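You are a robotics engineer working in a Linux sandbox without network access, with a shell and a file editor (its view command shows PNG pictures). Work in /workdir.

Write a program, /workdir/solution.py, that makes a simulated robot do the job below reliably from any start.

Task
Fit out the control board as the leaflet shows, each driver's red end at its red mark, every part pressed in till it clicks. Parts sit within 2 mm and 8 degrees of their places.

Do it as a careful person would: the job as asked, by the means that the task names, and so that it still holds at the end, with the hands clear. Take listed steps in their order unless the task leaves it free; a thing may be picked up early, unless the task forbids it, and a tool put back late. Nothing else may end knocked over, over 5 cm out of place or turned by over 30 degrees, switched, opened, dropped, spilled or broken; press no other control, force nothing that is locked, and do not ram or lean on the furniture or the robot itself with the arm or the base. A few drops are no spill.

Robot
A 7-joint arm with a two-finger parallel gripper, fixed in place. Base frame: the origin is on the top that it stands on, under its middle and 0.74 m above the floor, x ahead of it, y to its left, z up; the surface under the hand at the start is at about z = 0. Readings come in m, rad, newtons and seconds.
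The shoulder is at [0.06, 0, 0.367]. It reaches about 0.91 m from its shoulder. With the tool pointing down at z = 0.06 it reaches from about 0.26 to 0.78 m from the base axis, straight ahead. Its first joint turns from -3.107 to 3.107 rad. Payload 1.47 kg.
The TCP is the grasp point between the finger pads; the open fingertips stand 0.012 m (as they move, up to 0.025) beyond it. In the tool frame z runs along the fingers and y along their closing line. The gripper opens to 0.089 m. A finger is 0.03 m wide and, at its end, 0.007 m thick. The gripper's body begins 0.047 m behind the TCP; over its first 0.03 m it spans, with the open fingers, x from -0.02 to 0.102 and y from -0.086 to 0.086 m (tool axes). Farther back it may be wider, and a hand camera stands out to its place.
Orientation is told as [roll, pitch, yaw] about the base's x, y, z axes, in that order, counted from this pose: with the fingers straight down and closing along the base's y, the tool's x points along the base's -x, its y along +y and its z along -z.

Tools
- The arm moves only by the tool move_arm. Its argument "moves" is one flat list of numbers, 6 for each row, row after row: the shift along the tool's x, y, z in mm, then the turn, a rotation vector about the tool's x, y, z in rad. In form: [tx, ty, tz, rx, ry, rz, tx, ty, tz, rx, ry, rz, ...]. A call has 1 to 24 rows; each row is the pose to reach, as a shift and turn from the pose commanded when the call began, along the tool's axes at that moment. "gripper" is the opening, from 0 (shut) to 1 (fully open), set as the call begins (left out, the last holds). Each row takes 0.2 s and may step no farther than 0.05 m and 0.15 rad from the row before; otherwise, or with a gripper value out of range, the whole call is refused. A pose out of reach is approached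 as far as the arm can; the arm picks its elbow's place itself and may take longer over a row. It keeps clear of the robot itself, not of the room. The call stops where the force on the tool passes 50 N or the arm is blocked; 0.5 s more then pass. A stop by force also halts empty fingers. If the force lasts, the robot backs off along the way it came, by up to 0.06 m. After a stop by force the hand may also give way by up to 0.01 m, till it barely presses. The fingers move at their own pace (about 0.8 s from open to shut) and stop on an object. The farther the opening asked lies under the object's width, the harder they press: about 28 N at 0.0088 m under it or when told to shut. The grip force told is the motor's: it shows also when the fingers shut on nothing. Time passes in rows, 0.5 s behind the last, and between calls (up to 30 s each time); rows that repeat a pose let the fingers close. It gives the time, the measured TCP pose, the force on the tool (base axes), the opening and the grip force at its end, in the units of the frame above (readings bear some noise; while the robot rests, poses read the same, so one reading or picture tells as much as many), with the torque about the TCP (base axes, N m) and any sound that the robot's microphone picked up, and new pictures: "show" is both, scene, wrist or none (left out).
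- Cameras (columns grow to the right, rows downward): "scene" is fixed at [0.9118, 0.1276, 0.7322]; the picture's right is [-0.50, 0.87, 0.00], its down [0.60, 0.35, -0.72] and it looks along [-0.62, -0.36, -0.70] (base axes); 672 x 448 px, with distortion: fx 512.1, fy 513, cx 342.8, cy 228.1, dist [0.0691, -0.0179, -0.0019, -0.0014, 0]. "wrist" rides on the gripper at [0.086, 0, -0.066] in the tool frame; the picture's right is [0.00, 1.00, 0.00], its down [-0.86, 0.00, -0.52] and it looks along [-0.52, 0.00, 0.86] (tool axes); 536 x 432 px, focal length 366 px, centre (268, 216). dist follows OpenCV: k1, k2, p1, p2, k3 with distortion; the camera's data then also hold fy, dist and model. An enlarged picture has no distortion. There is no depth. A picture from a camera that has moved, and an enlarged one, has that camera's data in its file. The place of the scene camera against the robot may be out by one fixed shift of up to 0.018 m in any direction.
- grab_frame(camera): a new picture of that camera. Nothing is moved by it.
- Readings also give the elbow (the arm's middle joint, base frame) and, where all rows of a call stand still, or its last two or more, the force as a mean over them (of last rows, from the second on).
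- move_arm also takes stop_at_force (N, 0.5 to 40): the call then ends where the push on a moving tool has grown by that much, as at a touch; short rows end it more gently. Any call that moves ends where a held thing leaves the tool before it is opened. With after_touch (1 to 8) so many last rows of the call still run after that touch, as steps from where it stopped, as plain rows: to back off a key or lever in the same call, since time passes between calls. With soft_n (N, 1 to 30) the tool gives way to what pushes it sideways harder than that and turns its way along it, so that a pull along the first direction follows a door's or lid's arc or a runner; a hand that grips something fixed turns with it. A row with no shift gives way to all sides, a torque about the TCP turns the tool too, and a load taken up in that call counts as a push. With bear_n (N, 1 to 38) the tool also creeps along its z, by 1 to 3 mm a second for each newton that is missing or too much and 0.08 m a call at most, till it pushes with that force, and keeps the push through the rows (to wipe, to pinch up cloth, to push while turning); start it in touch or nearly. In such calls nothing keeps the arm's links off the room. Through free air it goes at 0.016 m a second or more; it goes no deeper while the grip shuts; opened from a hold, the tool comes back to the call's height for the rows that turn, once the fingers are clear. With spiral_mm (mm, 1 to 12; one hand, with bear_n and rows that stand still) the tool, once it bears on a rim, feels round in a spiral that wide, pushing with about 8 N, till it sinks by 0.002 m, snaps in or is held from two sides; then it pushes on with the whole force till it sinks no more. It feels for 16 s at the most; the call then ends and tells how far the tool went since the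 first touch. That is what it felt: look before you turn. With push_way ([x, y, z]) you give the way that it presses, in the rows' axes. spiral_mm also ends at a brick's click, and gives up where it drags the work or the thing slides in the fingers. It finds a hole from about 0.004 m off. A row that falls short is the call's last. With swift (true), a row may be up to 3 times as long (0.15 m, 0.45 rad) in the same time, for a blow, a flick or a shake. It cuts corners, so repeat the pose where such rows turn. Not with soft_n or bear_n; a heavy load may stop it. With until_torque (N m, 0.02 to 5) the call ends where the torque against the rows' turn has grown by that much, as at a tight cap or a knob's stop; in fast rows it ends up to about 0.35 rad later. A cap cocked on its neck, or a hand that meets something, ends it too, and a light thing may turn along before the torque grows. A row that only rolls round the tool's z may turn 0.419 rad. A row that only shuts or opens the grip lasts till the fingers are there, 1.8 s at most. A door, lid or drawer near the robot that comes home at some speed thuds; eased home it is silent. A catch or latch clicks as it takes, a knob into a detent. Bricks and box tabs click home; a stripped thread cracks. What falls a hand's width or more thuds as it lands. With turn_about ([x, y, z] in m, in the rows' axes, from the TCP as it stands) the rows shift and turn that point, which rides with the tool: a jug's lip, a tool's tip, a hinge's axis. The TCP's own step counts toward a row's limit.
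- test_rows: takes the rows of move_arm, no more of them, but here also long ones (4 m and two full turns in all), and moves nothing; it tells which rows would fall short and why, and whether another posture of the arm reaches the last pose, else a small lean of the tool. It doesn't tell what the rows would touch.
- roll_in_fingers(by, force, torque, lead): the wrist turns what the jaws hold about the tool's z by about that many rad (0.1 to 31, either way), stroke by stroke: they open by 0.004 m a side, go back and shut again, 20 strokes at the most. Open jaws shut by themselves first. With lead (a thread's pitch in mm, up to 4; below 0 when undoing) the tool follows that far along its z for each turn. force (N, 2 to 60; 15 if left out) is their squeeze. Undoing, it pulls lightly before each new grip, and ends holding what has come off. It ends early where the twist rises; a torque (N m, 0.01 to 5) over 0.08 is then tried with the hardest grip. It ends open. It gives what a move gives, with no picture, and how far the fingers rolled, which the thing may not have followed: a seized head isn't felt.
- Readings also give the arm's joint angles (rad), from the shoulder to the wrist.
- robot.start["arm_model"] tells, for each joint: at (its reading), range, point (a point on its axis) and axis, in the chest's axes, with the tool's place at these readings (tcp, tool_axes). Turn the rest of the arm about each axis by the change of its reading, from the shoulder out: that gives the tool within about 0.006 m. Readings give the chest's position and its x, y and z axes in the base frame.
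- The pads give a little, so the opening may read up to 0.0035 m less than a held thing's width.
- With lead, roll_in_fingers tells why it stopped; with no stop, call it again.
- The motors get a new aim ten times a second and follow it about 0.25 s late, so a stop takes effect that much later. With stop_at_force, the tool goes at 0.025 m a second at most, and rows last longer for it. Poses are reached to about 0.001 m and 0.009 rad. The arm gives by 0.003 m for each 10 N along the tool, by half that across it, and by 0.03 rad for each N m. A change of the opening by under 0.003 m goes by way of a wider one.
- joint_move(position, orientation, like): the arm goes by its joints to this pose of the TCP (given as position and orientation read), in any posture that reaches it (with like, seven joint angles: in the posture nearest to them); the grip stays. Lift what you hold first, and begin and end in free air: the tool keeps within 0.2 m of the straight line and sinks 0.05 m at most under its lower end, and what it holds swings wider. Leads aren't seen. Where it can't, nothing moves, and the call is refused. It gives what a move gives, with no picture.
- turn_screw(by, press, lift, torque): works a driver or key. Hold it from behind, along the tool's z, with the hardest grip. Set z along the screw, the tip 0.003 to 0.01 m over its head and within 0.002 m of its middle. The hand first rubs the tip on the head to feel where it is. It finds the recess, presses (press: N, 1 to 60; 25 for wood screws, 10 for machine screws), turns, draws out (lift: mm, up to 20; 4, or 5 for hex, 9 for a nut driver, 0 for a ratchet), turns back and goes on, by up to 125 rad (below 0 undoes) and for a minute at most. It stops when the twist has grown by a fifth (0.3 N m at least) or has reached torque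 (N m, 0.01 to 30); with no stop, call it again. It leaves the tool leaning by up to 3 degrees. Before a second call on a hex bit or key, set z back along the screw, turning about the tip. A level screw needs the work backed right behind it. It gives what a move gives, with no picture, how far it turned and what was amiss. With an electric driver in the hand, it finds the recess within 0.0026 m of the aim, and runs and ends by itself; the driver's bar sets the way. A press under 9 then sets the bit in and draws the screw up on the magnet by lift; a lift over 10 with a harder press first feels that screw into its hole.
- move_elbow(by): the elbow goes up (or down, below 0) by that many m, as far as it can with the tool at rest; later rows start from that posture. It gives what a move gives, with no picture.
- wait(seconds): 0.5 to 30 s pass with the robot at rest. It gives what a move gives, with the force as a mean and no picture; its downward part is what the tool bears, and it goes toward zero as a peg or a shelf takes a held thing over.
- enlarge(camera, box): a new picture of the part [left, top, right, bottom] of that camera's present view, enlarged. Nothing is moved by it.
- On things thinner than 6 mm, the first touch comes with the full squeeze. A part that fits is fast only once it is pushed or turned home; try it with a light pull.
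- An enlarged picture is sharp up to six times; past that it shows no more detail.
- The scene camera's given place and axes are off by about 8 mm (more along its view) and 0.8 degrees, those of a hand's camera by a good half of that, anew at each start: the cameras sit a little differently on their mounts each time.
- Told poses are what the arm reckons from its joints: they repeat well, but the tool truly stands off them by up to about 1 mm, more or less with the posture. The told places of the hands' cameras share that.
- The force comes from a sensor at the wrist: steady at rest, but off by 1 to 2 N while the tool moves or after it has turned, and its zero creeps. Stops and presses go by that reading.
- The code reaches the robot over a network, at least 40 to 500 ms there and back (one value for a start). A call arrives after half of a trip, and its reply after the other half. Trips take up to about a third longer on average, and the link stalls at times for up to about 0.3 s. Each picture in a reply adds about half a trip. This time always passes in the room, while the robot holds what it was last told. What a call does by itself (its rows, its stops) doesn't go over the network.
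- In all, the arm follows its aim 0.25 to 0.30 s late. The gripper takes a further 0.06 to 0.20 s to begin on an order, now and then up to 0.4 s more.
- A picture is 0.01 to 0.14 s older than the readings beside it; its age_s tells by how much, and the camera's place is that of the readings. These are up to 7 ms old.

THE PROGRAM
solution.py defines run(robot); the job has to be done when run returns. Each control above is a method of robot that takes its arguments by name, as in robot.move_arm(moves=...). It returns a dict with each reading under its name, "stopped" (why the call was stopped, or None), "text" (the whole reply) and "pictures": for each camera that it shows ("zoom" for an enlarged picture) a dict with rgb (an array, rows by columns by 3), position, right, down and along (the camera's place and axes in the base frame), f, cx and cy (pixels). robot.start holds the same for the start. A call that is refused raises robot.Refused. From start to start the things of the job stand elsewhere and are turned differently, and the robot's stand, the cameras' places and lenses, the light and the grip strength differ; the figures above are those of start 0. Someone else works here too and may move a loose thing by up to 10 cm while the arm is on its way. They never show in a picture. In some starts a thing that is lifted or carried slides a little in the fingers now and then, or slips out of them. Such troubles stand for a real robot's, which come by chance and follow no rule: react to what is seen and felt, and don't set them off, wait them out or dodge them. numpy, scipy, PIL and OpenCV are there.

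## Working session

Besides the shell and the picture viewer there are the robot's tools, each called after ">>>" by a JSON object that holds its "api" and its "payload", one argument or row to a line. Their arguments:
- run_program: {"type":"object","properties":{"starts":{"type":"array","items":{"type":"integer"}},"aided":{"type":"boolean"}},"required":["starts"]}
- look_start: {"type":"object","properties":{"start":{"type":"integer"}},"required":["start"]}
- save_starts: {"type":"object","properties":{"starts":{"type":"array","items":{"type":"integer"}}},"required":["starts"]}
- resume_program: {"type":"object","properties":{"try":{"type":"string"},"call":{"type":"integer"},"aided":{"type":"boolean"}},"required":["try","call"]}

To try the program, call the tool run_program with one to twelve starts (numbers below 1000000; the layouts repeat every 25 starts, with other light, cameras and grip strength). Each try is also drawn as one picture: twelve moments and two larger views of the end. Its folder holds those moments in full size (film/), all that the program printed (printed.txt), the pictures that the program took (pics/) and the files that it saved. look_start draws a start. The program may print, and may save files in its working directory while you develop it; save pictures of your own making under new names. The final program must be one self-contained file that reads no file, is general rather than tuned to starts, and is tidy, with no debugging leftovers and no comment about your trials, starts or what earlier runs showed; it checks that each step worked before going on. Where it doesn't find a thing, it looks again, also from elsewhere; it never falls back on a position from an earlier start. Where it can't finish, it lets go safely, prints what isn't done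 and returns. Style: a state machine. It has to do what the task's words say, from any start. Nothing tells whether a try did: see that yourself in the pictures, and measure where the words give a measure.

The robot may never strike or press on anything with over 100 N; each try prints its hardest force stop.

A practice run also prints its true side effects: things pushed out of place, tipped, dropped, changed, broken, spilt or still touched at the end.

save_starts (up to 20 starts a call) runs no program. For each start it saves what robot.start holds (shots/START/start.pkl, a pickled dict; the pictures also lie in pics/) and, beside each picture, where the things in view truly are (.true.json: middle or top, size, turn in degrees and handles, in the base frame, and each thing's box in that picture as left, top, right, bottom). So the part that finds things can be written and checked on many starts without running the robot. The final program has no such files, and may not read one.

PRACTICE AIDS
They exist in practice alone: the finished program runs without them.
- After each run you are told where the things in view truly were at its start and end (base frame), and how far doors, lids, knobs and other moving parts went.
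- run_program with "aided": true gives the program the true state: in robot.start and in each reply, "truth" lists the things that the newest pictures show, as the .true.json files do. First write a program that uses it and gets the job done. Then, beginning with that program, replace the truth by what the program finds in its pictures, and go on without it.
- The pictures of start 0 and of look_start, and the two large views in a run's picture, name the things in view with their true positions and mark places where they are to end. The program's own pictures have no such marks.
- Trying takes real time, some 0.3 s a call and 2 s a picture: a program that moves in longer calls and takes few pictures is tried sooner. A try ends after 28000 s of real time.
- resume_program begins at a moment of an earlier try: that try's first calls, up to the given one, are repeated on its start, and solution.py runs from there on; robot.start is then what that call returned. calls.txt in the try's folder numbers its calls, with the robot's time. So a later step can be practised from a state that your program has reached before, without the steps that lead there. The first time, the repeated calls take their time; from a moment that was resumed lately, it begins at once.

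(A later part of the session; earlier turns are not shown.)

```bash
cd /workdir; cat dev/hooks.py dev/hooks2.py dev/hooks3.py; cat dev/sum.sh dev/lg.sh; cat dev/griptest.py
```

```text
# ---- development hooks (not part of the final program) ----
import time, pickle, os
np.set_printoptions(precision=2, suppress=True, linewidth=170)
_LOG = open("log.txt", "w"); _T0 = time.time(); _N = [0]
def log(*a): _LOG.write(" ".join(["%5.0f" % (time.time() - _T0)] + [str(x) for x in a]) + "\n"); _LOG.flush()
def pstr(T): return "(%.1f %.1f %.1f) yaw %.1f tilt %.1f" % (*T[:3, 3], heading(T[:3, 0]) / DEG, math.acos(np.clip(abs(T[2, 2]), 0, 1)) / DEG if T[2,2]<0 and False else math.acos(np.clip(T[2, 2], -1, 1)) / DEG)
def overlay(view, items, name, text=""):
    im = np.ascontiguousarray((255 * np.clip(view.rgb * (view.gains / 255), 0, 1) ** .75).astype("u1"))
    for shape, T in items:
        e = Edges(shape, T, view, 3000)
        for p in view.project(apply(T, e.points)): cv2.circle(im, tuple(int(round(v * 16)) for v in p), 10, (255, 0, 255), -1, cv2.LINE_AA, 4)
    _N[0] += 1; os.makedirs("dbg", exist_ok=True)
    cv2.putText(im, f"{_N[0]} {name} {text}", (3, 14), 0, 0.5, (255, 255, 0), 1)
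    cv2.imwrite(f"dbg/{_N[0]:03d}_{name}.jpg", im[:, :, ::-1]); return _N[0]
def dump(n, view, **more):
    hid = [(t.kind.name, t.T, t.kind.shape.boxes if t.kind.name in ("hand", "stray") else None) for t in view.hiding]
    pickle.dump(dict(rgb=cv2.imencode(".png", view.rgb)[1], T=view.T, told=view.told, f=view.f, centre=view.centre, gains=view.gains, hiding=hid, **more), open(f"dbg/{n:03d}.pkl", "wb"))
def hook(cls, name):
    def deco(fn):
        old = getattr(cls, name)
        setattr(cls, name, lambda self, *a, **k: fn(old, self, *a, **k))
    return deco
_LAST = {}
@hook(Sight, "view_of")
def _(old, self, *a, **k):
    _LAST["view"] = v = old(self, *a, **k); return v
@hook(Sight, "snap")
def _(old, self):
    _LAST["wide"] = v = old(self); return v
@hook(Sight, "settle")
def _(old, self, m, view):
    r = old(self, m, view); _LAST["match"] = (m, r); return r
@hook(Sight, "identify")
def _(old, self, wide, pixel, kinds):
    t = time.time(); part = old(self, wide, pixel, kinds)
    if kinds:
        m0, m = _LAST["match"]; v = _LAST["view"]
        n = overlay(v, [(m.kind.shape, m.T)], "id", "%s q%.2f s%.2f %s" % (m.kind.name, m.quality, m.support, "rest" if m is not m0 else "FREE"))
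        dump(n, v, kinds=[k.name for k in kinds], middle=wide.on_level(pixel, 10), kind=m.kind.name, pose=m.T)
        log(f"  #{n} id", m.kind.name if part else "STRAY " + m.kind.name, "mid", apply(m.T, m.kind.shape.middle).round(1), "yaw %.0f tilt %.0f" % (heading(m.T[:3, 0]) / DEG, math.acos(np.clip(m.T[2, 2], -1, 1)) / DEG),
            "q %.2f s %.2f (free %.2f %.2f low %.1f)" % (m.quality, m.support, m0.quality, m0.support, m0.kind.lowest(m0.T)), "rest" if m is not m0 else "FREE", "d %.0f" % np.linalg.norm(m.T[:3, 3] - v.eye), "%.1fs" % (time.time() - t))
    return part
@hook(Sight, "scan")
def _(old, self, *a, **k):
    r = old(self, *a, **k); w = self.world; v = _LAST["wide"]
    n = overlay(v, [(t.kind.shape, t.T) for t in w.things()], "scan"); dump(n, v, things=[(t.kind.name, t.T) for t in w.things()])
    log(f"#{n} scan: loose", len(w.loose), "racks", len(w.racks), "strays", len(w.strays)); return r
@hook(Sight, "find_board")
def _(old, self):
    r = old(self); w = self.world
    if r: overlay(_LAST["view"], [(BOARD.shape, w.board.T)], "board")
    log("board", r and pstr(w.board.T), "gains", self.gains); return r
@hook(Sight, "find_leaflet")
def _(old, self):
    r = old(self); w = self.world
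    n = overlay(_LAST["view"], [(LEAFLET.shape, w.leaflet.T)] if r else [], "leaflet"); dump(n, _LAST["view"], board=w.board.T)
    log("leaflet", r and (pstr(w.leaflet.T), apply(w.leaflet.T @ inverse(LEAFLET_LEAN), (0, 96.5, 0)))); return r
@hook(Sight, "calibrate")
def _(old, self):
    r = old(self); log("calib", r, pstr(self.world.board.T), difference(self.correction, np.eye(4)) * [1, 1, 1, 1000, 1000, 1000]); return r
_fit = fit_edges
def fit_edges(shape, T, views, *a, **k):
    r = _fit(shape, T, views, *a, **k)
    if shape is BOARD.shape: log("   boardfit", r[0][:3, 3], "yaw %.2f" % (heading(r[0][:3, 0]) / DEG), "tilt", 1000 * r[0][2, :2], "s %.2f" % r[2])
    if shape is LEAFLET.shape: log("   leaffit", r[0][:3, 3], "s %.2f" % r[2], np.linalg.inv(r[1])[:2, :2].trace())
    return r
_ff = find_footprints
def find_footprints(kind, *a, **k):
    r = _ff(kind, *a, **k); log("   footprints", kind.name, [round(float(s), 2) for s, _ in r[:6]]); return r
@hook(Arm, "swing")
def _(old, self, goal, joints):
    r = old(self, goal, joints)
    if not r or np.abs(self.joints - joints).max() > 0.25 or np.linalg.norm(self.force) > 4: log("   swing", r, joints, "got", self.joints, "F", self.force)
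    return r

def tw(d): return "[%.2f %.2f %.2f | %.1f %.1f %.1f]" % (*d[:3], *(d[3:] / DEG))
def last_line(arm): return " ".join(l for l in arm.text.splitlines() if not l.startswith(("position", "orientation", "joint", "elbow", "chest", "ft_force", "gripper_", "wrist_t", "time_s"))).replace("the force on the tool changed by as much as was asked; the commanded pose now lies on the row's line, as far along as the tool got", "force")[:200]
def rel(T, seat): return tw(difference(inverse(seat) @ T, np.eye(4)))
@hook(Sight, "refit")
def _(old, self, part, T, *a, **k):
    m = old(self, part, T, *a, **k)
    n = overlay(m.view, [(m.kind.shape, m.T)], "refit", "q%.2f s%.2f" % (m.quality, m.support)); dump(n, m.view, kind=m.kind.name, pose=m.T, guess=T)
    _LAST["refit"] = m; _LAST["rtext"] = f"#{n} q %.2f s %.2f" % (m.quality, m.support)
    if not _LAST.get("gripping"): log("  refit", _LAST["rtext"], tw(difference(m.T, T)))
    return m
@hook(Sight, "measure_grip")
def _(old, self):
    p = self.world.held; g = p.grip; _LAST["gripping"] = True; r = old(self); _LAST["gripping"] = False; job = _LAST["job"]
    log("  grip", _LAST["rtext"], "" if r else "BAD", "change", tw(difference(p.grip, g)), "w %.1f" % self.arm.opening, ("OFF " + rel(self.arm.tool @ p.grip, job.seat)) if _LAST["state"] in ("align", "feel") else ""); return r
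@hook(Sight, "board_from_here")
def _(old, self, socket):
    r = old(self, socket); v = _LAST["view"]
    n = overlay(v, [(BOARD.shape, r)], "socket"); dump(n, v, board=r); _LAST["board"] = r
    log(f"  #{n} board here", tw(difference(r @ socket.seat, self.world.board.T @ socket.seat))); return r
@hook(Planner, "plan")
def _(old, self, part, *a, **k):
    t = time.time(); r = old(self, part, *a, **k)
    sl = lambda T: math.acos(np.clip(-T[2, 2], -1, 1)) / DEG
    log("  plan", part.kind.name, r and "w%.1f slant %.0f>%.0f final %s to %s grip %s" % (r.width, sl(r.taking.path()[2]) if r.taking else -1, sl(r.leaving.path()[2]), r.final, r.leaving.part_pose[:3, 3].round(), inverse(r.leaving.grasp)[:3, 3].round(1)), "%.1fs" % (time.time() - t)); return r
@hook(Planner, "pluck")
def _(old, self, part):
    t = time.time(); r = old(self, part)
    log("  PLUCK plan", part.kind.name, r and "w%.1f slant %.0f" % (r.width, math.acos(np.clip(-r.taking.path()[2][2, 2], -1, 1)) / DEG), "%.1fs" % (time.time() - t)); return r
@hook(Arm, "note")
def _(old, self, reply):
    old(self, reply)
    if self.stopped and _LAST.get("state") != "press" or "heard" in self.text: log("   ! t%.0f" % reply["time_s"], self.tool[:3, 3], "F", self.force, last_line(self))
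    _LAST["time"] = reply["time_s"]
@hook(Arm, "grip")
def _(old, self, opening):
    old(self, opening)
    if abs(opening - self.opening) > 1 or _LAST.get("state") == "grasp": log("   fingers %.1f -> %.1f" % (opening, self.opening), "F", self.force, re.search(r"gripper_force: (\S+)", self.text).group(1))
_print = print
import sys, traceback
def print(*a):
    log("PRINT", *a); _print(*a)
    if sys.exc_info()[0] not in (None, Trouble): log("EXC", traceback.format_exc()); _print("EXC", traceback.format_exc()[-600:])
_CAP = [7000]
def _state(name):
    @hook(Job, name)
    def _(old, self, *a):
        _LAST["job"], _LAST["state"] = self, name
        if name not in ("choose", "plan", "arrive", "lift", "grasp"): log("==", name.upper(), self.socket.name if self.socket else "", "t%.0f" % _LAST["time"])
        if time.time() - _T0 > _CAP[0] and not self.world.held or time.time() - _T0 > _CAP[0] + 120: print("DEV CAP"); return None
        r = old(self, *a)
        if name == "press" and r == self.release: log("CLICK", self.socket.name, "cam %.0f" % (heading(inverse(self.world.board.T)[:3, :3] @ (apply(self.arm.tool, CAMERA[:3, 3]) - self.seat[:3, 3])) / DEG), tw(np.kron(np.eye(2), self.world.board.T[:3, :3].T) @ difference(self.arm.tool @ self.part.grip, self.seat)), "pokes", self.pokes)
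        if name == "release": log("SEATED", self.socket.name, "pokes", self.pokes, "carries", self.carries, rel(_LAST["refit"].T, self.sight.board_from_here(self.socket) @ inverse(self.world.board.T) @ self.part.T), self.socket in self.world.seated)
        return r
for _n in "choose inspect plan reach grasp bring set_down arrive align press feel release check search rake recover push_home finish replan give_up lift lay_down look_for_it make_out pluck review".split():
    if hasattr(Job, _n): _state(_n)

@hook(Arm, "slide")
def _(old, self, *a, **k):
    r = old(self, *a, **k); job = _LAST.get("job")
    if job and _LAST["state"] == "press": log("   PRESS", k["stop_at_force"], "at", rel(self.tool @ job.part.grip, job.seat), "w %.1f" % self.opening)
    return r

@hook(Job, "hover")
def _(old, self, gap):
    old(self, gap); log("   LAG", tw(self.lags[-1]))

_DROPPED = set(); _RNG = np.random.default_rng(int(os.getcwd().split("start")[-1]) if "start" in os.getcwd() else 0)
@hook(Job, "arrive")
def _(old, self):
    if self.socket in _DROPPED or _RNG.random() > 0.7:
        _DROPPED.add(self.socket); return old(self)
    _DROPPED.add(self.socket); arm = self.arm
    arm.slide(shifted(arm.aim, np.r_[_RNG.uniform(-25, 25, 2), 12])); self.way_out = []
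    log("DEV DROP", self.socket.name, apply(inverse(self.world.board.T), arm.aim[:3, 3]))
    arm.grip(self.carry.width + 6); arm.grip(0)
    return self.bring
#!/bin/bash
# one line per start
for d in /workdir/runs/$1_start*; do f=$d/log.txt; echo "$(basename $d) click $(grep -c '^ *[0-9]* CLICK' $f) seated $(grep -c 'SEATED.*True' $f) unsure $(grep -c 'SEATED.*False' $f) |" $(grep -o "== [A-Z_]*" $f | grep "FEEL\|REPLAN\|RAKE\|PLUCK\|LAY_DOWN\|LOOK_FOR\|SEARCH\|MAKE_OUT\|GIVE_UP\|REVIEW\|RECOVER" | sort | uniq -c | awk '{printf "%s:%s ",tolower($3),$1}') "bad $(grep -c BAD $f) exc $(grep -c EXC $f) thud $(grep -c thud $f)"; done
#!/bin/bash
# lg.sh RUN[_startS] [t0 t1]
for d in $(ls -d /workdir/runs/$1 /workdir/runs/$1_start* 2>/dev/null); do f=$d/log.txt; echo "#### $(basename $d)"
if [ -n "$3" ]; then grep -v "footprints\|boardfit\|leaffit" $f | awk -v a=$2 -v b=$3 '$1>=a && $1<=b' | cut -c1-170
else grep "SEATED\|PLUCK\|DEV DROP\|PRINT\|GIVE_UP\|SEARCH\|RECOVER\|REPLAN\|RAKE\|LAY_DOWN\|LOOK_FOR\|MAKE_OUT\|FEEL\|PUSH\|None\|BAD\|calib\|thud\|EXC" $f | grep -v "${SKIP:-zzzz}" | cut -c1-150; fi; done
exec(open('/workdir/dev/replay.py').read())
import re,collections
# replay measure_grip over logged sequences, carrying the grip on from the grasp
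def seqs(run):
    out=[];prev=0;cur=None
    for l in open(rundir(run)+'/log.txt'):
        if 'fingers 0.0 ->' in l: cur=[]; out.append(cur)
        m=re.search(r'#(\d+)',l)
        if m:
            n=int(m[1])
            if ' grip #' in l and cur is not None: cur.append(prev+1)
            prev=n
    return [s for s in out if s]
for run in sys.argv[1:]:
    txt=[];S=Sight.__new__(Sight); S.world=R(); S.arm=R(); sup=[]
    for s in seqs(run):
        part=None
        for n in s[:8]:
            v,d=load(run,n)
            if 'guess' not in d: continue
            if part is None: part=Thing(KINDS[d['kind']],None); part.grip=inverse(v.tool)@d['guess']; first='*'
            S.world.held=part; S.arm.tool=v.tool; S.close_up=lambda *a:v; g=part.grip; ms=[]
            S.refit=lambda *a,**k:(ms.append(Sight.refit(S,*a,**k)),ms[-1])[1]
            ok=S.measure_grip(); dd=difference(part.grip,g); sup.append(ms[0].support)
            chosen=[i for i,m in enumerate(ms) if np.allclose(inverse(v.tool)@m.T,part.grip)]
            if not ok or np.linalg.norm(dd[:3])>1.5 or np.linalg.norm(dd[3:])>3*DEG or ms[0].support<0.62 or chosen!=[0] and chosen[0]:
                txt.append(f"#{n}{first} {d['kind']} "+'%.2f>%.2f'%(ms[0].support,ms[chosen[0]].support if chosen else max(m.support for m in ms))+(' BAD' if not ok else ' %d:%.1f,%.1f,%.1f/%.0f'%(chosen[0],*dd[:3],dd[4]/DEG)))
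            first=''
    print(run,len(sup),'; '.join(txt),flush=True)
```

```bash
cd /workdir; dev/sum.sh 026; grep -n "BAD" runs/026_start37/log.txt runs/026_start30/log.txt | cut -c1-200; n=$(grep -n "BAD" runs/026_start37/log.txt | head -1 | cut -d: -f1); sed -n "$((n-28)),$((n+8))p" runs/026_start37/log.txt | cut -c1-190
```

```text
026_start25 click 12 seated 12 unsure 0 | replan:10 bad 0 exc 0 thud 0
026_start28 click 12 seated 12 unsure 0 | rake:1 recover:1 replan:1 bad 0 exc 0 thud 0
026_start30 click 12 seated 12 unsure 0 | feel:1 lay_down:1 look_for_it:1 rake:1 recover:1 replan:5 bad 1 exc 0 thud 0
026_start33 click 12 seated 12 unsure 0 | replan:6 bad 0 exc 0 thud 0
026_start36 click 12 seated 12 unsure 0 | rake:1 replan:2 search:1 bad 0 exc 0 thud 0
026_start37 click 12 seated 12 unsure 0 | lay_down:1 look_for_it:1 replan:10 bad 1 exc 0 thud 0
026_start45 click 12 seated 12 unsure 0 | rake:1 replan:2 bad 0 exc 0 thud 0
runs/026_start37/log.txt:521:  607   grip #508 q 0.47 s 0.34 BAD change [0.00 0.00 0.00 | 0.0 0.0 0.0] w 23.2 OFF [0.28 0.23 9.83 | -0.1 0.3 -0.1]
runs/026_start30/log.txt:384:  594   grip #220 q 0.55 s 0.54 BAD change [0.00 0.00 0.00 | 0.0 0.0 0.0] w 5.1 OFF [0.52 0.18 8.40 | 0.1 0.4 0.1]
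  586   #418 board here [0.29 0.35 -0.38 | -0.0 0.1 -0.1]
  587    LAG [-0.65 -0.16 0.00 | 0.0 0.1 0.1]
  587 == ALIGN 24 V IN t652
  588    boardfit [452.25 -71.21  -1.05] yaw -45.10 tilt [-0.02 -1.32] s 0.72
  588    boardfit [452.24 -71.25  -1.17] yaw -45.13 tilt [-1.1  -1.87] s 0.68
  588   #419 board here [0.16 0.13 -0.29 | -0.0 0.1 -0.1]
  590   grip #436 q 0.48 s 0.35  change [0.59 0.00 0.08 | -0.1 -6.2 0.1] w 23.2 OFF [0.17 0.71 10.32 | -6.1 -0.2 -0.1]
  590 == REPLAN 24 V IN t652
  591   plan wide plug w23.3 slant -1>8 final True to [388. -58.  21.] grip [ 2.   0.1 28.6] 0.2s
  591 == BRING 24 V IN t656
  592   grip #445 q 0.59 s 0.58  change [-0.05 -0.01 -0.66 | 0.2 5.5 -0.0] w 23.2 
  592 == REPLAN 24 V IN t656
  593   plan wide plug w23.3 slant -1>14 final True to [388. -58.  21.] grip [ 1.9  0.1 27.9] 0.3s
  593 == BRING 24 V IN t656
  594   grip #454 q 0.59 s 0.59  change [-0.35 0.01 0.39 | -0.1 0.5 -0.0] w 23.2 
  596   grip #463 q 0.59 s 0.59  change [-0.16 -0.00 0.15 | -0.0 0.2 -0.1] w 23.2 
  598    boardfit [452.15 -71.39  -1.14] yaw -45.13 tilt [ 0.02 -1.4 ] s 0.79
  598    boardfit [452.14 -71.41  -1.2 ] yaw -45.15 tilt [-0.62 -2.84] s 0.75
  598   #464 board here [0.07 0.01 -0.32 | -0.1 0.1 -0.1]
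  599    LAG [-0.52 0.17 0.00 | 0.0 0.1 0.0]
  599 == ALIGN 24 V IN t663
  600    boardfit [452.34 -71.14  -1.02] yaw -45.13 tilt [-0.12 -0.44] s 0.73
  600    boardfit [452.32 -71.16  -1.04] yaw -45.14 tilt [-0.4 -2.2] s 0.68
  600   #465 board here [0.24 0.25 -0.19 | -0.1 0.1 -0.1]
  602   grip #482 q 0.47 s 0.35  change [1.01 -0.03 -0.22 | 0.1 -5.9 0.2] w 23.2 OFF [-0.03 0.88 10.62 | -5.7 -0.0 -0.2]
  603    LAG [-0.28 -0.00 0.00 | -0.1 0.3 -0.0]
  604   grip #491 q 0.56 s 0.59  change [-0.49 0.01 -0.26 | 0.1 5.6 0.1] w 23.2 OFF [-0.13 -0.54 10.04 | 5.6 -0.0 -0.1]
  605    LAG [-0.13 0.00 0.00 | 0.0 0.2 0.1]
  607   grip #508 q 0.47 s 0.34 BAD change [0.00 0.00 0.00 | 0.0 0.0 0.0] w 23.2 OFF [0.28 0.23 9.83 | -0.1 0.3 -0.1]
  607 == LAY_DOWN 24 V IN t668
  617    ! t690 [ 381.4 -255.6   35.3] F [ 0.3 -0.2 -0.1] stopped in row 7: force
  619 == LOOK_FOR_IT 24 V IN t695
  624    footprints rack [0.28, 0.12, 0.12, 0.12, 0.12, 0.12]
  632   #509 id wide plug mid [ 365.9 -255.4    7.4] yaw -90 tilt 90 q 0.81 s 0.70 (free 0.83 0.74 low -4.4) rest d 321 8.6s
  632 #510 scan: loose 3 racks 4 strays 3
  636    footprints rack [0.78, 0.75, 0.49, 0.21, 0.17, 0.16]
  636 #511 scan: loose 3 racks 4 strays 3
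```

```bash
cd /workdir; cat src/30_vision.py
```

```text
# ----------------------------------------------------------------------------
# Vision: pictures, and fitting the shapes to them.
# ----------------------------------------------------------------------------


def ramp(x, width):
    return np.clip(0.5 + x / width, 0, 1)


def likeness(hsv, material):
    """How much pixels look like a material (an index, or an array of them), from 0 to 1."""
    hue, spread, s0, s1, v0, v1 = np.moveaxis(LOOK_TABLE[material], -1, 0)
    h, s, v = np.moveaxis(hsv, -1, 0)
    s = s + COLOURED[material] * np.clip(v - 0.85, 0, 0.17)   # glare washes colours out
    return (ramp(spread - np.abs((h - hue + 180) % 360 - 180), 8) * ramp(np.minimum(s - s0, s1 - s), 0.12)
            * ramp(v - v0, 0.06) * ramp(v1 - v, 0.12) * ramp(GREENEST[material] - s * np.cos((h - 120) * DEG), 0.06))


def to_hsv(image):
    return cv2.cvtColor(np.maximum(image, 1e-3), cv2.COLOR_RGB2HSV)


def first_hit(things, eye, rays):
    """How far, in its own lengths, each ray goes before it meets one of the things, and what material it meets."""
    depth, material, directions = np.full(len(rays), np.inf), np.zeros(len(rays), int), unit(rays)
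    for thing in things:
        shape, offset = thing.kind.shape, thing.middle - eye
        near = np.flatnonzero(offset @ offset - np.maximum(directions @ offset, 0) ** 2 < shape.radius ** 2)
        if len(near):
            hits, boxes, _ = shape.cast(apply(inverse(thing.T), eye), rays[near] @ thing.T[:3, :3])
            first = hits < depth[near]
            depth[near[first]], material[near[first]] = hits[first], shape.material[boxes[first]]
    return depth, material


class View:
    """A picture with the pose of its camera (x right, y down, z ahead)."""

    def __init__(self, picture, correction=None, gains=1.0):
        self.rgb, self.gains = picture["rgb"], gains
        self.height, self.width = self.rgb.shape[:2]
        u, _, vt = np.linalg.svd(np.column_stack([picture[k] for k in ("right", "down", "along")]))
        self.told = pose(u @ vt, 1000 * np.asarray(picture["position"]))
        self.T = self.told if correction is None else self.told @ correction
        self.f, self.centre = picture["f"], np.array([picture["cx"], picture["cy"]]) - 0.5
        self.tool = self.told @ inverse(CAMERA)
        self.hiding = []   # known things that may hide others
        self.blurred = {}

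    @property
    def eye(self):
        return self.T[:3, 3]

    def image(self, blur=0.7):
        if blur not in self.blurred:
            self.blurred[blur] = cv2.GaussianBlur(self.rgb * np.float32(self.gains / 255), (0, 0), blur)
        return self.blurred[blur]

    def sample(self, uv, blur=0.7):
        uv = uv.astype(np.float32)
        return cv2.remap(self.image(blur), uv[..., 0], uv[..., 1], cv2.INTER_LINEAR, borderMode=cv2.BORDER_REPLICATE)

    def likeness(self, points, material):
        """How much the picture looks like a material at a grid of points."""
        return likeness(to_hsv(self.sample(self.project(points), 1.0)), MATERIALS.index(material))

    def project(self, points):
        local = (points - self.eye) @ self.T[:3, :3]
        return self.centre + self.f * local[..., :2] / np.maximum(local[..., 2:], 1.0)

    def rays(self, uv):
        xy = (uv - self.centre) / self.f
        return np.concatenate([xy, np.ones_like(xy[..., :1])], -1) @ self.T[:3, :3].T

    def on_level(self, uv, z):
        rays = self.rays(np.asarray(uv, float))
        return self.eye + rays * ((z - self.eye[2]) / np.minimum(rays[..., 2:], -1e-3))

    def shows(self, uv, margin=0):
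        return ((uv >= margin) & (uv <= [self.width - 1 - margin, self.height - 1 - margin])).all(-1)

    def scale_at(self, point):
        """Pixels to the mm."""
        return self.f / max((point - self.eye) @ self.T[:3, 2], 1.0)

    def hidden_from(self, rays):
        """How far along each ray a known thing begins to hide the rest."""
        return first_hit(self.hiding, self.eye, rays)[0]

    def sees(self, points, margin=0):
        """Which of the points are in the picture and not behind a known thing."""
        seen = self.shows(self.project(points), margin)
        seen[seen] = self.hidden_from(points[seen] - self.eye) > 1
        return seen

    def overlooks(self, points, margin=0):
        """Which of the points are seen from near enough, and steeply enough, to tell what lies there."""
        offsets = points - self.eye
        ranges = np.linalg.norm(offsets, axis=1)
        return self.sees(points, margin) & (ranges < 520) & (-offsets[:, 2] > 0.55 * ranges)


class Edges:
    """The edge points of a shape that a view should show, and where the picture has them."""

    def __init__(self, shape, T, view, limit=500):
        self.view, self.shape = view, shape
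        eye = apply(inverse(T), view.eye)
        sight = unit(eye - shape.edge)
        facing1, facing2 = (sight * shape.side1).sum(1) > 0, (sight * shape.side2).sum(1) > 0
        index = np.flatnonzero((facing1 | facing2) & view.shows(view.project(apply(T, shape.edge)), 4))
        self.spacing = shape.spacing * max(len(index) / (2 * limit), 1)
        if len(index) > 2 * limit:
            index = index[np.linspace(0, len(index) - 1, 2 * limit).astype(int)]
        index = index[shape.cast(eye, shape.edge[index] - eye, 0.03)[0] > 1]
        index = index[view.hidden_from(apply(T, shape.edge[index]) - view.eye) > 0.994]
        points, outward = shape.edge[index], shape.side1[index] + shape.side2[index]
        across = unit(np.cross(shape.along[index], sight[index]))
        across *= np.where((across * outward).sum(1) < 0, -1, 1)[:, None]
        step = across * 1.5 / view.scale_at(T[:3, 3])
        faces = []
        for side in (-step, step):
            depth, hit, axis = shape.cast(eye, points + side - eye)
            faces.append(np.where(np.isfinite(depth), 3 * shape.material[hit] + axis, 0))
        keep = faces[0] != faces[1]
        crease = (facing1 & facing2)[index, None]
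        self.rounding = (np.where(crease, unit(outward), across) - outward)[keep]
        self.index, self.across = index[keep], across[keep]
        self.inner, self.outer = faces[0][keep] // 3, faces[1][keep] // 3
        self.points = points[keep] + self.rounding * shape.bevel[shape.edge_box[self.index], None]

    def search(self, T, reach):
        """Look across each edge, up to reach mm to both sides, for the best step of colour."""
        view, rows = self.view, np.arange(len(self.index))
        uv = view.project(apply(T, self.points))
        tangent = unit(view.project(apply(T, self.points + 0.1 * self.shape.along[self.index])) - uv)
        normal = tangent[:, ::-1] * [-1, 1]
        normal *= np.sign(((view.project(apply(T, self.points + 0.1 * self.across)) - uv) * normal).sum(1))[:, None]
        self.reach = max(reach * view.scale_at(T[:3, 3]), 1.5)
        pitch = 0.5 if self.reach < 7 else 1.0
        offsets = pitch * np.arange(-math.ceil(self.reach / pitch) - 5, math.ceil(self.reach / pitch) + 6)
        line = uv[:, None] + offsets[:, None] * normal[:, None]
        profile = sum(view.sample(line + k * tangent[:, None]) for k in (-1.5, 0, 1.5)) / 3
        slope = np.linalg.norm(profile[:, 2:] - profile[:, :-2], axis=2)[:, 3:-3] / (2 * pitch)
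        hsv = to_hsv(profile)
        inside = likeness(hsv, self.inner[:, None]) - likeness(hsv, self.outer[:, None])
        agreement = np.clip(inside[:, :-10] - inside[:, 10:], -0.2, 1)
        peak = slope[:, 1:-1] * (slope[:, 1:-1] >= np.maximum(slope[:, 2:], slope[:, :-2]))
        offsets = offsets[5:-5]
        merit = np.sqrt(peak) * (0.3 + agreement) * np.exp(-(offsets / self.reach) ** 2)
        best = merit.argmax(1)
        a, b, c = (slope[rows, best + k] for k in range(3))
        self.miss = offsets[best] + pitch * np.clip(0.5 * (a - c) / np.minimum(a - 2 * b + c, -1e-9), -0.5, 0.5)
        self.found, self.normal = uv + self.miss[:, None] * normal, normal
        self.strength = np.clip(peak[rows, best] / 0.012 - 0.4, 0, 1)
        self.weight = self.strength * (0.25 + 0.75 * np.maximum(agreement[rows, best], 0))
        self.weight *= np.where(self.inner == self.outer, 0.5, 1)

    def linearised(self, T):
        """Residuals in pixels, and their derivatives by a twist of the shape."""
        view, points = self.view, apply(T, self.points)
        local = (points - view.eye) @ view.T[:3, :3]
        xy = local[:, :2] / local[:, 2:]
        gradient = (np.c_[self.normal, -(self.normal * xy).sum(1)] * view.f / local[:, 2:]) @ view.T[:3, :3].T
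        residual = ((view.centre + view.f * xy - self.found) * self.normal).sum(1)
        return residual, np.c_[gradient, np.cross(points - T[:3, 3], gradient)]


def stiffness(shift, twist, axes=None):
    """The weight matrix of a prior with these standard deviations (along the given axes)."""
    axes = np.kron(np.eye(2), np.eye(3) if axes is None else axes)
    return axes @ np.diag(1 / np.r_[np.broadcast_to(shift, 3), np.broadcast_to(twist, 3)] ** 2) @ axes.T


def fit_edges(shape, T, views, prior, reaches, anchor=None, limit=500):
    """Move a shape till its edges lie on those in the views. Gives the pose, its weight matrix,
    the share of the edges that were found in place, and the length of all that should show."""
    anchor = T if anchor is None else anchor
    weight, support, length = prior, 0.0, 0.0
    for reach in reaches:
        sets = [e for e in (Edges(shape, T, view, limit) for view in views) if len(e.index) > 5]
        if not sets:
            break
        for edges in sets:
            edges.search(T, reach)
        residual, jacobian = (np.concatenate(x) for x in zip(*(e.linearised(T) for e in sets)))
        trust = np.concatenate([e.weight for e in sets])
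        scale = np.concatenate([np.full(len(e.index), max(e.reach / 4, 0.5)) for e in sets])
        offset, step = difference(T, anchor), np.zeros(6)
        for widen in (3, 2, 1.5, 1, 1, 1):
            w = 0.1 * trust / ((widen * scale) ** 2 + (residual + jacobian @ step) ** 2)
            weight = (jacobian.T * w) @ jacobian + prior
            step = -np.linalg.solve(weight, (jacobian.T * w) @ residual + prior @ offset)
        T = nudged(T, step)
        lengths = np.concatenate([np.where(e.inner == e.outer, 0.3, 1) * e.spacing for e in sets])
        close = np.exp(-((residual + jacobian @ step) / np.maximum(2 * scale, 1.5)) ** 2)
        support, length = np.average(close * np.concatenate([e.strength for e in sets]), weights=lengths, returned=True)
    return T, weight, support, length


class Patch:
    """A square of a view about a point, resampled, for comparing areas of colour with a shape."""

    def __init__(self, view, middle, radius, cell):
        self.view, self.middle, self.cell = view, middle, cell
        self.pitch = cell * view.scale_at(middle)
        steps = np.arange(-round(radius / cell), round(radius / cell) + 1) * self.pitch
        self.uv = view.project(middle) + np.stack(np.meshgrid(steps, steps), -1)
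        self.hsv = to_hsv(view.sample(self.uv, max(0.7, round(0.8 * self.pitch) / 2)))
        self.rays = view.rays(self.uv)
        self.hidden, backdrop = (x.reshape(self.uv.shape[:2]) for x in first_hit(view.hiding, view.eye, self.rays.reshape(-1, 3)))
        self.novel = 1 - likeness(self.hsv, backdrop)   # what the known things do not account for
        self.usable = view.shows(self.uv) & (self.hidden > (middle - view.eye) @ view.T[:3, 2])
        self.maps = {}

    def likeness(self, material):
        if material not in self.maps:
            self.maps[material] = likeness(self.hsv, material)
        return self.maps[material]

    def draw(self, shape, T):
        """The materials that the shape would show: a window of the patch, and its labels."""
        cells = (self.view.project(apply(T, shape.corners.reshape(-1, 3))) - self.uv[0, 0]) / self.pitch
        x0, y0 = np.clip(np.floor(cells.min(0)), 0, len(self.uv) - 1).astype(int)
        x1, y1 = np.clip(np.ceil(cells.max(0)), 0, len(self.uv) - 1).astype(int) + 1
        window = np.s_[y0:y1, x0:x1]
        depth, hit, _ = shape.cast(apply(inverse(T), self.view.eye), self.rays[window].reshape(-1, 3) @ T[:3, :3])
        seen = np.isfinite(depth) & (depth < self.hidden[window].ravel())
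        return window, np.where(seen, shape.material[hit], 0).reshape(y1 - y0, x1 - x0)

    def gain(self, material, colours):
        """What each cell speaks for showing this material rather than the background."""
        key = (material, colours)
        if key not in self.maps:
            claimed = np.max([self.likeness(c) for c in colours], axis=0)
            own = self.likeness(material)
            if COLOURED[material]:
                gain = own + claimed * self.novel - 1
            elif MATERIALS[material] == "metal":
                gain = 0 * own
            else:
                gain = 0.3 * (own * (1 - claimed) * (1 + self.novel) - 1)
            self.maps[key] = (gain * self.usable).astype(np.float32)
        return self.maps[key]

    def slide(self, shape, T, colours):
        """Slide the shape over the patch to where it suits best. Gives its merit and pose."""
        window, labels = self.draw(shape, T)
        total = sum(cv2.matchTemplate(self.gain(m, colours), (labels == m).astype(np.float32), cv2.TM_CCORR)
                    for m in set(shape.material))
        _, merit, _, (x, y) = cv2.minMaxLoc(total)
        shift = self.view.T[:3, :2] @ [x - window[1].start, y - window[0].start] * self.cell
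        return merit * self.cell ** 2, shifted(T, shift)

    def compare(self, shape, T, colours):
        """The merit of a pose (mm^2), and how well the area of the shape's own colour is matched (0 to 1)."""
        window, labels = self.draw(shape, T)
        merit = sum(self.gain(m, colours)[window][labels == m].sum() for m in set(shape.material))
        own = ((labels == colours[0]) & self.usable[window]).astype(np.uint8)
        near = cv2.dilate(np.pad(own, 6), np.ones((13, 13), np.uint8)) > 0
        seen = self.likeness(colours[0]) * self.usable
        beyond = np.pad(seen * self.novel, 6)[window[0].start:window[0].stop + 12, window[1].start:window[1].stop + 12]
        excess = (beyond * near * np.pad(labels == 0, 6, constant_values=True)).sum()
        return merit * self.cell ** 2, (seen[window] * own).sum() / max(own.sum() + excess, 50 / self.cell ** 2)


def find_footprints(kind, views, centre, reach, yaws, cell=3.0):
    """Places where the views, laid flat, show the footprint of a kind: (score, pose), the best first."""
    material, level, granted, rectangles = FOOTPRINTS[kind]
    steps = np.arange(-reach, reach + 1, cell)
    grid = np.stack([*np.meshgrid(steps + centre[0], steps + centre[1]), np.full((len(steps),) * 2, level)], -1)
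    total, count = np.zeros((2, len(steps), len(steps)), np.float32)
    for view in views:
        seen = view.sees(view.on_level(view.project(grid), 0), 2)
        total += seen * view.likeness(grid, material)
        count += seen
    evidence = 2 * np.where(count > 0, total / np.maximum(count, 1), np.float32(granted)) - 1
    spans = [(weight, *box(material, x, y, 0)[1:3]) for weight, x, y in rectangles]
    size = round(max(np.linalg.norm(np.maximum(np.abs(lo), np.abs(hi))) for _, lo, hi in spans) / cell)
    offsets = np.stack(np.meshgrid(*[np.arange(-size, size + 1) * cell] * 2), -1)
    scores = []
    for yaw in yaws:
        local = offsets @ turn(EZ * yaw)[:2, :2]
        template = sum(weight * ramp(np.minimum(local - lo[:2], hi[:2] - local).min(-1), cell) for weight, lo, hi in spans)
        template /= np.abs(template).sum()
        scores.append(cv2.filter2D(evidence, -1, template.astype(np.float32), borderType=cv2.BORDER_REPLICATE))
    best, which = np.max(scores, 0), np.argmax(scores, 0)
    peaks = np.argwhere(best >= cv2.dilate(best, np.ones((9, 9), np.uint8)))
    peaks = sorted(map(tuple, peaks), key=lambda p: -best[p])[:12]
    return [(best[p], flat_pose(*grid[p][:2], yaws[which[p]])) for p in peaks]


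def centred_leaflet(T, views):
    """A pose of the leaflet's face, slid along its foot to where the views show most paper."""
    x, z = np.meshgrid(np.arange(-500, 501, 2.0), np.arange(6, 60, 4.0))
    grid = apply(T, np.stack([x, 0 * x, z], -1))
    evidence = sum(view.sees(grid, 2) * (view.likeness(grid, "paper") - 0.4) for view in views).sum(0)
    width = round(LEAFLET.shape.high[0])
    return shifted(T, T[:3, 0] * x[0, np.convolve(evidence, np.ones(width), "same").argmax()])


def distinct(candidates, count, apart):
    """The best poses among these (merit, pose) whose orientations lie apart."""
    kept = []
    for _, T in sorted(candidates, key=lambda c: -c[0]):
        if len(kept) < count and all(np.sum(T[:3, :3] * other[:3, :3]) < 1 + 2 * math.cos(apart) for other in kept):
            kept.append(T)
    return kept


class Match:
    """A pose of a part that has been fitted to a view, and how well it suits."""

    def __init__(self, kind, T, view, prior, reaches, anchor=None, limit=500, patch=None):
        self.kind, self.view = kind, view
        self.T, _, self.support, length = fit_edges(kind.shape, T, [view], prior, reaches, anchor, limit)
        patch = patch or Patch(view, apply(self.T, kind.shape.middle), kind.shape.radius + 3, 0.3)
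        self.area, self.overlap = patch.compare(kind.shape, self.T, kind.colours)
        self.quality = self.overlap * (0.5 + 0.5 * self.support)
        self.found = self.support * length
        self.evidence = self.found / (length + 20)   # a few edges prove little
        self.merit = self.area + 170 * self.evidence
        self.good = self.support > 0.6 and self.quality + self.support > 1.15 or self.evidence > 0.75
        self.sure = self.quality > 0.68 and self.support > 0.79
        self.followed = self.good or self.support > 0.72   # enough for a part that was expected there


def recognise(kind, view, middle, orientations, shakes=0):
    """The pose, near a point and near one of the orientations, in which a part suits the view best.
    Till one is sure, the best so far are shaken and fitted anew, so many times over."""
    shape, chance = kind.shape, np.random.default_rng(0)
    coarse, fine = (Patch(view, middle, shape.radius + 14, cell) for cell in (0.8, 0.35))
    slack, firm = stiffness((2, 2, 8), 0.2, view.T[:3, :3]), stiffness((1.5, 1.5, 5), 0.12, view.T[:3, :3])

    def slid(R, point):
        return coarse.slide(shape, pose(R, point - R @ shape.middle), kind.colours)

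    def shaken(T):
        point = apply(T, shape.middle)
        return slid(turn(chance.normal(0, 0.2, 3)) @ T[:3, :3], point + chance.normal(0, 6) * unit(point - view.eye))[1]

    def roughly(T):
        T = fit_edges(kind.outline, T, [view], slack, (3, 2, 1.2, 0.8), limit=120)[0]
        match = Match(kind, T, view, firm, (0.8,), limit=120, patch=fine)
        return match.merit, match.T

    def best_of(poses):
        return max((Match(kind, T, view, firm, (1.0, 0.6, 0.35), patch=fine) for T in poses), key=lambda m: m.merit)

    rough = [roughly(T) for T in distinct([slid(R, middle) for R in orientations], 12, 0.3)]
    for count in range(shakes + 1):
        if count:
            rough += [roughly(shaken(T @ twin)) for T in distinct(rough, 3, 0.4) for twin in 2 * kind.twins]
        best = best_of(distinct(rough, 4, 0.2))
        best = best_of(best.T @ twin for twin in kind.twins)
        if best.sure or best.support < 0.25 + 0.08 * count:
            break
        rough.append((best.merit, best.T))
    return best
```

```bash
cd /workdir; cat dev/mo.py; python3 dev/mo.py 026_start37 3 420 436 437 483 492 508
```

```text
import sys,glob,cv2,numpy as np,os
# usage: [CROP=] [SC=] mo.py run cols (numbers | pattern)...  -> tmp/a.png
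run=glob.glob('runs/'+sys.argv[1]+'*')[0]; cols=int(sys.argv[2]); fs=[]
for a in sys.argv[3:]:
    if a.isdigit(): fs+=sorted(glob.glob(f'{run}/dbg/{int(a):03d}_*.jpg'))
    elif '-' in a and a.replace('-','').isdigit():
        for k in range(int(a.split('-')[0]),int(a.split('-')[1])+1): fs+=sorted(glob.glob(f'{run}/dbg/{k:03d}_*.jpg'))
    else: fs+=sorted(glob.glob(f'{run}/dbg/*{a}*.jpg'))
C=int(os.environ.get('CROP',0)); SC=float(os.environ.get('SC',1)); ims=[]
for f in fs:
    a=cv2.imread(f)[:432,:536]; im=np.zeros((432,536,3),np.uint8); im[:a.shape[0],:a.shape[1]]=a
    if C: t=im[:20,:C].copy(); im=im[216-C//2:216+C//2,268-C//2:268+C//2].copy(); im[:20]=t
    if SC!=1: im=cv2.resize(im,None,fx=SC,fy=SC,interpolation=cv2.INTER_AREA)
    ims.append(im)
while len(ims)%cols: ims.append(np.zeros_like(ims[0]))
cv2.imwrite('tmp/a.png',np.vstack([np.hstack(ims[i:i+cols]) for i in range(0,len(ims),cols)]))
```

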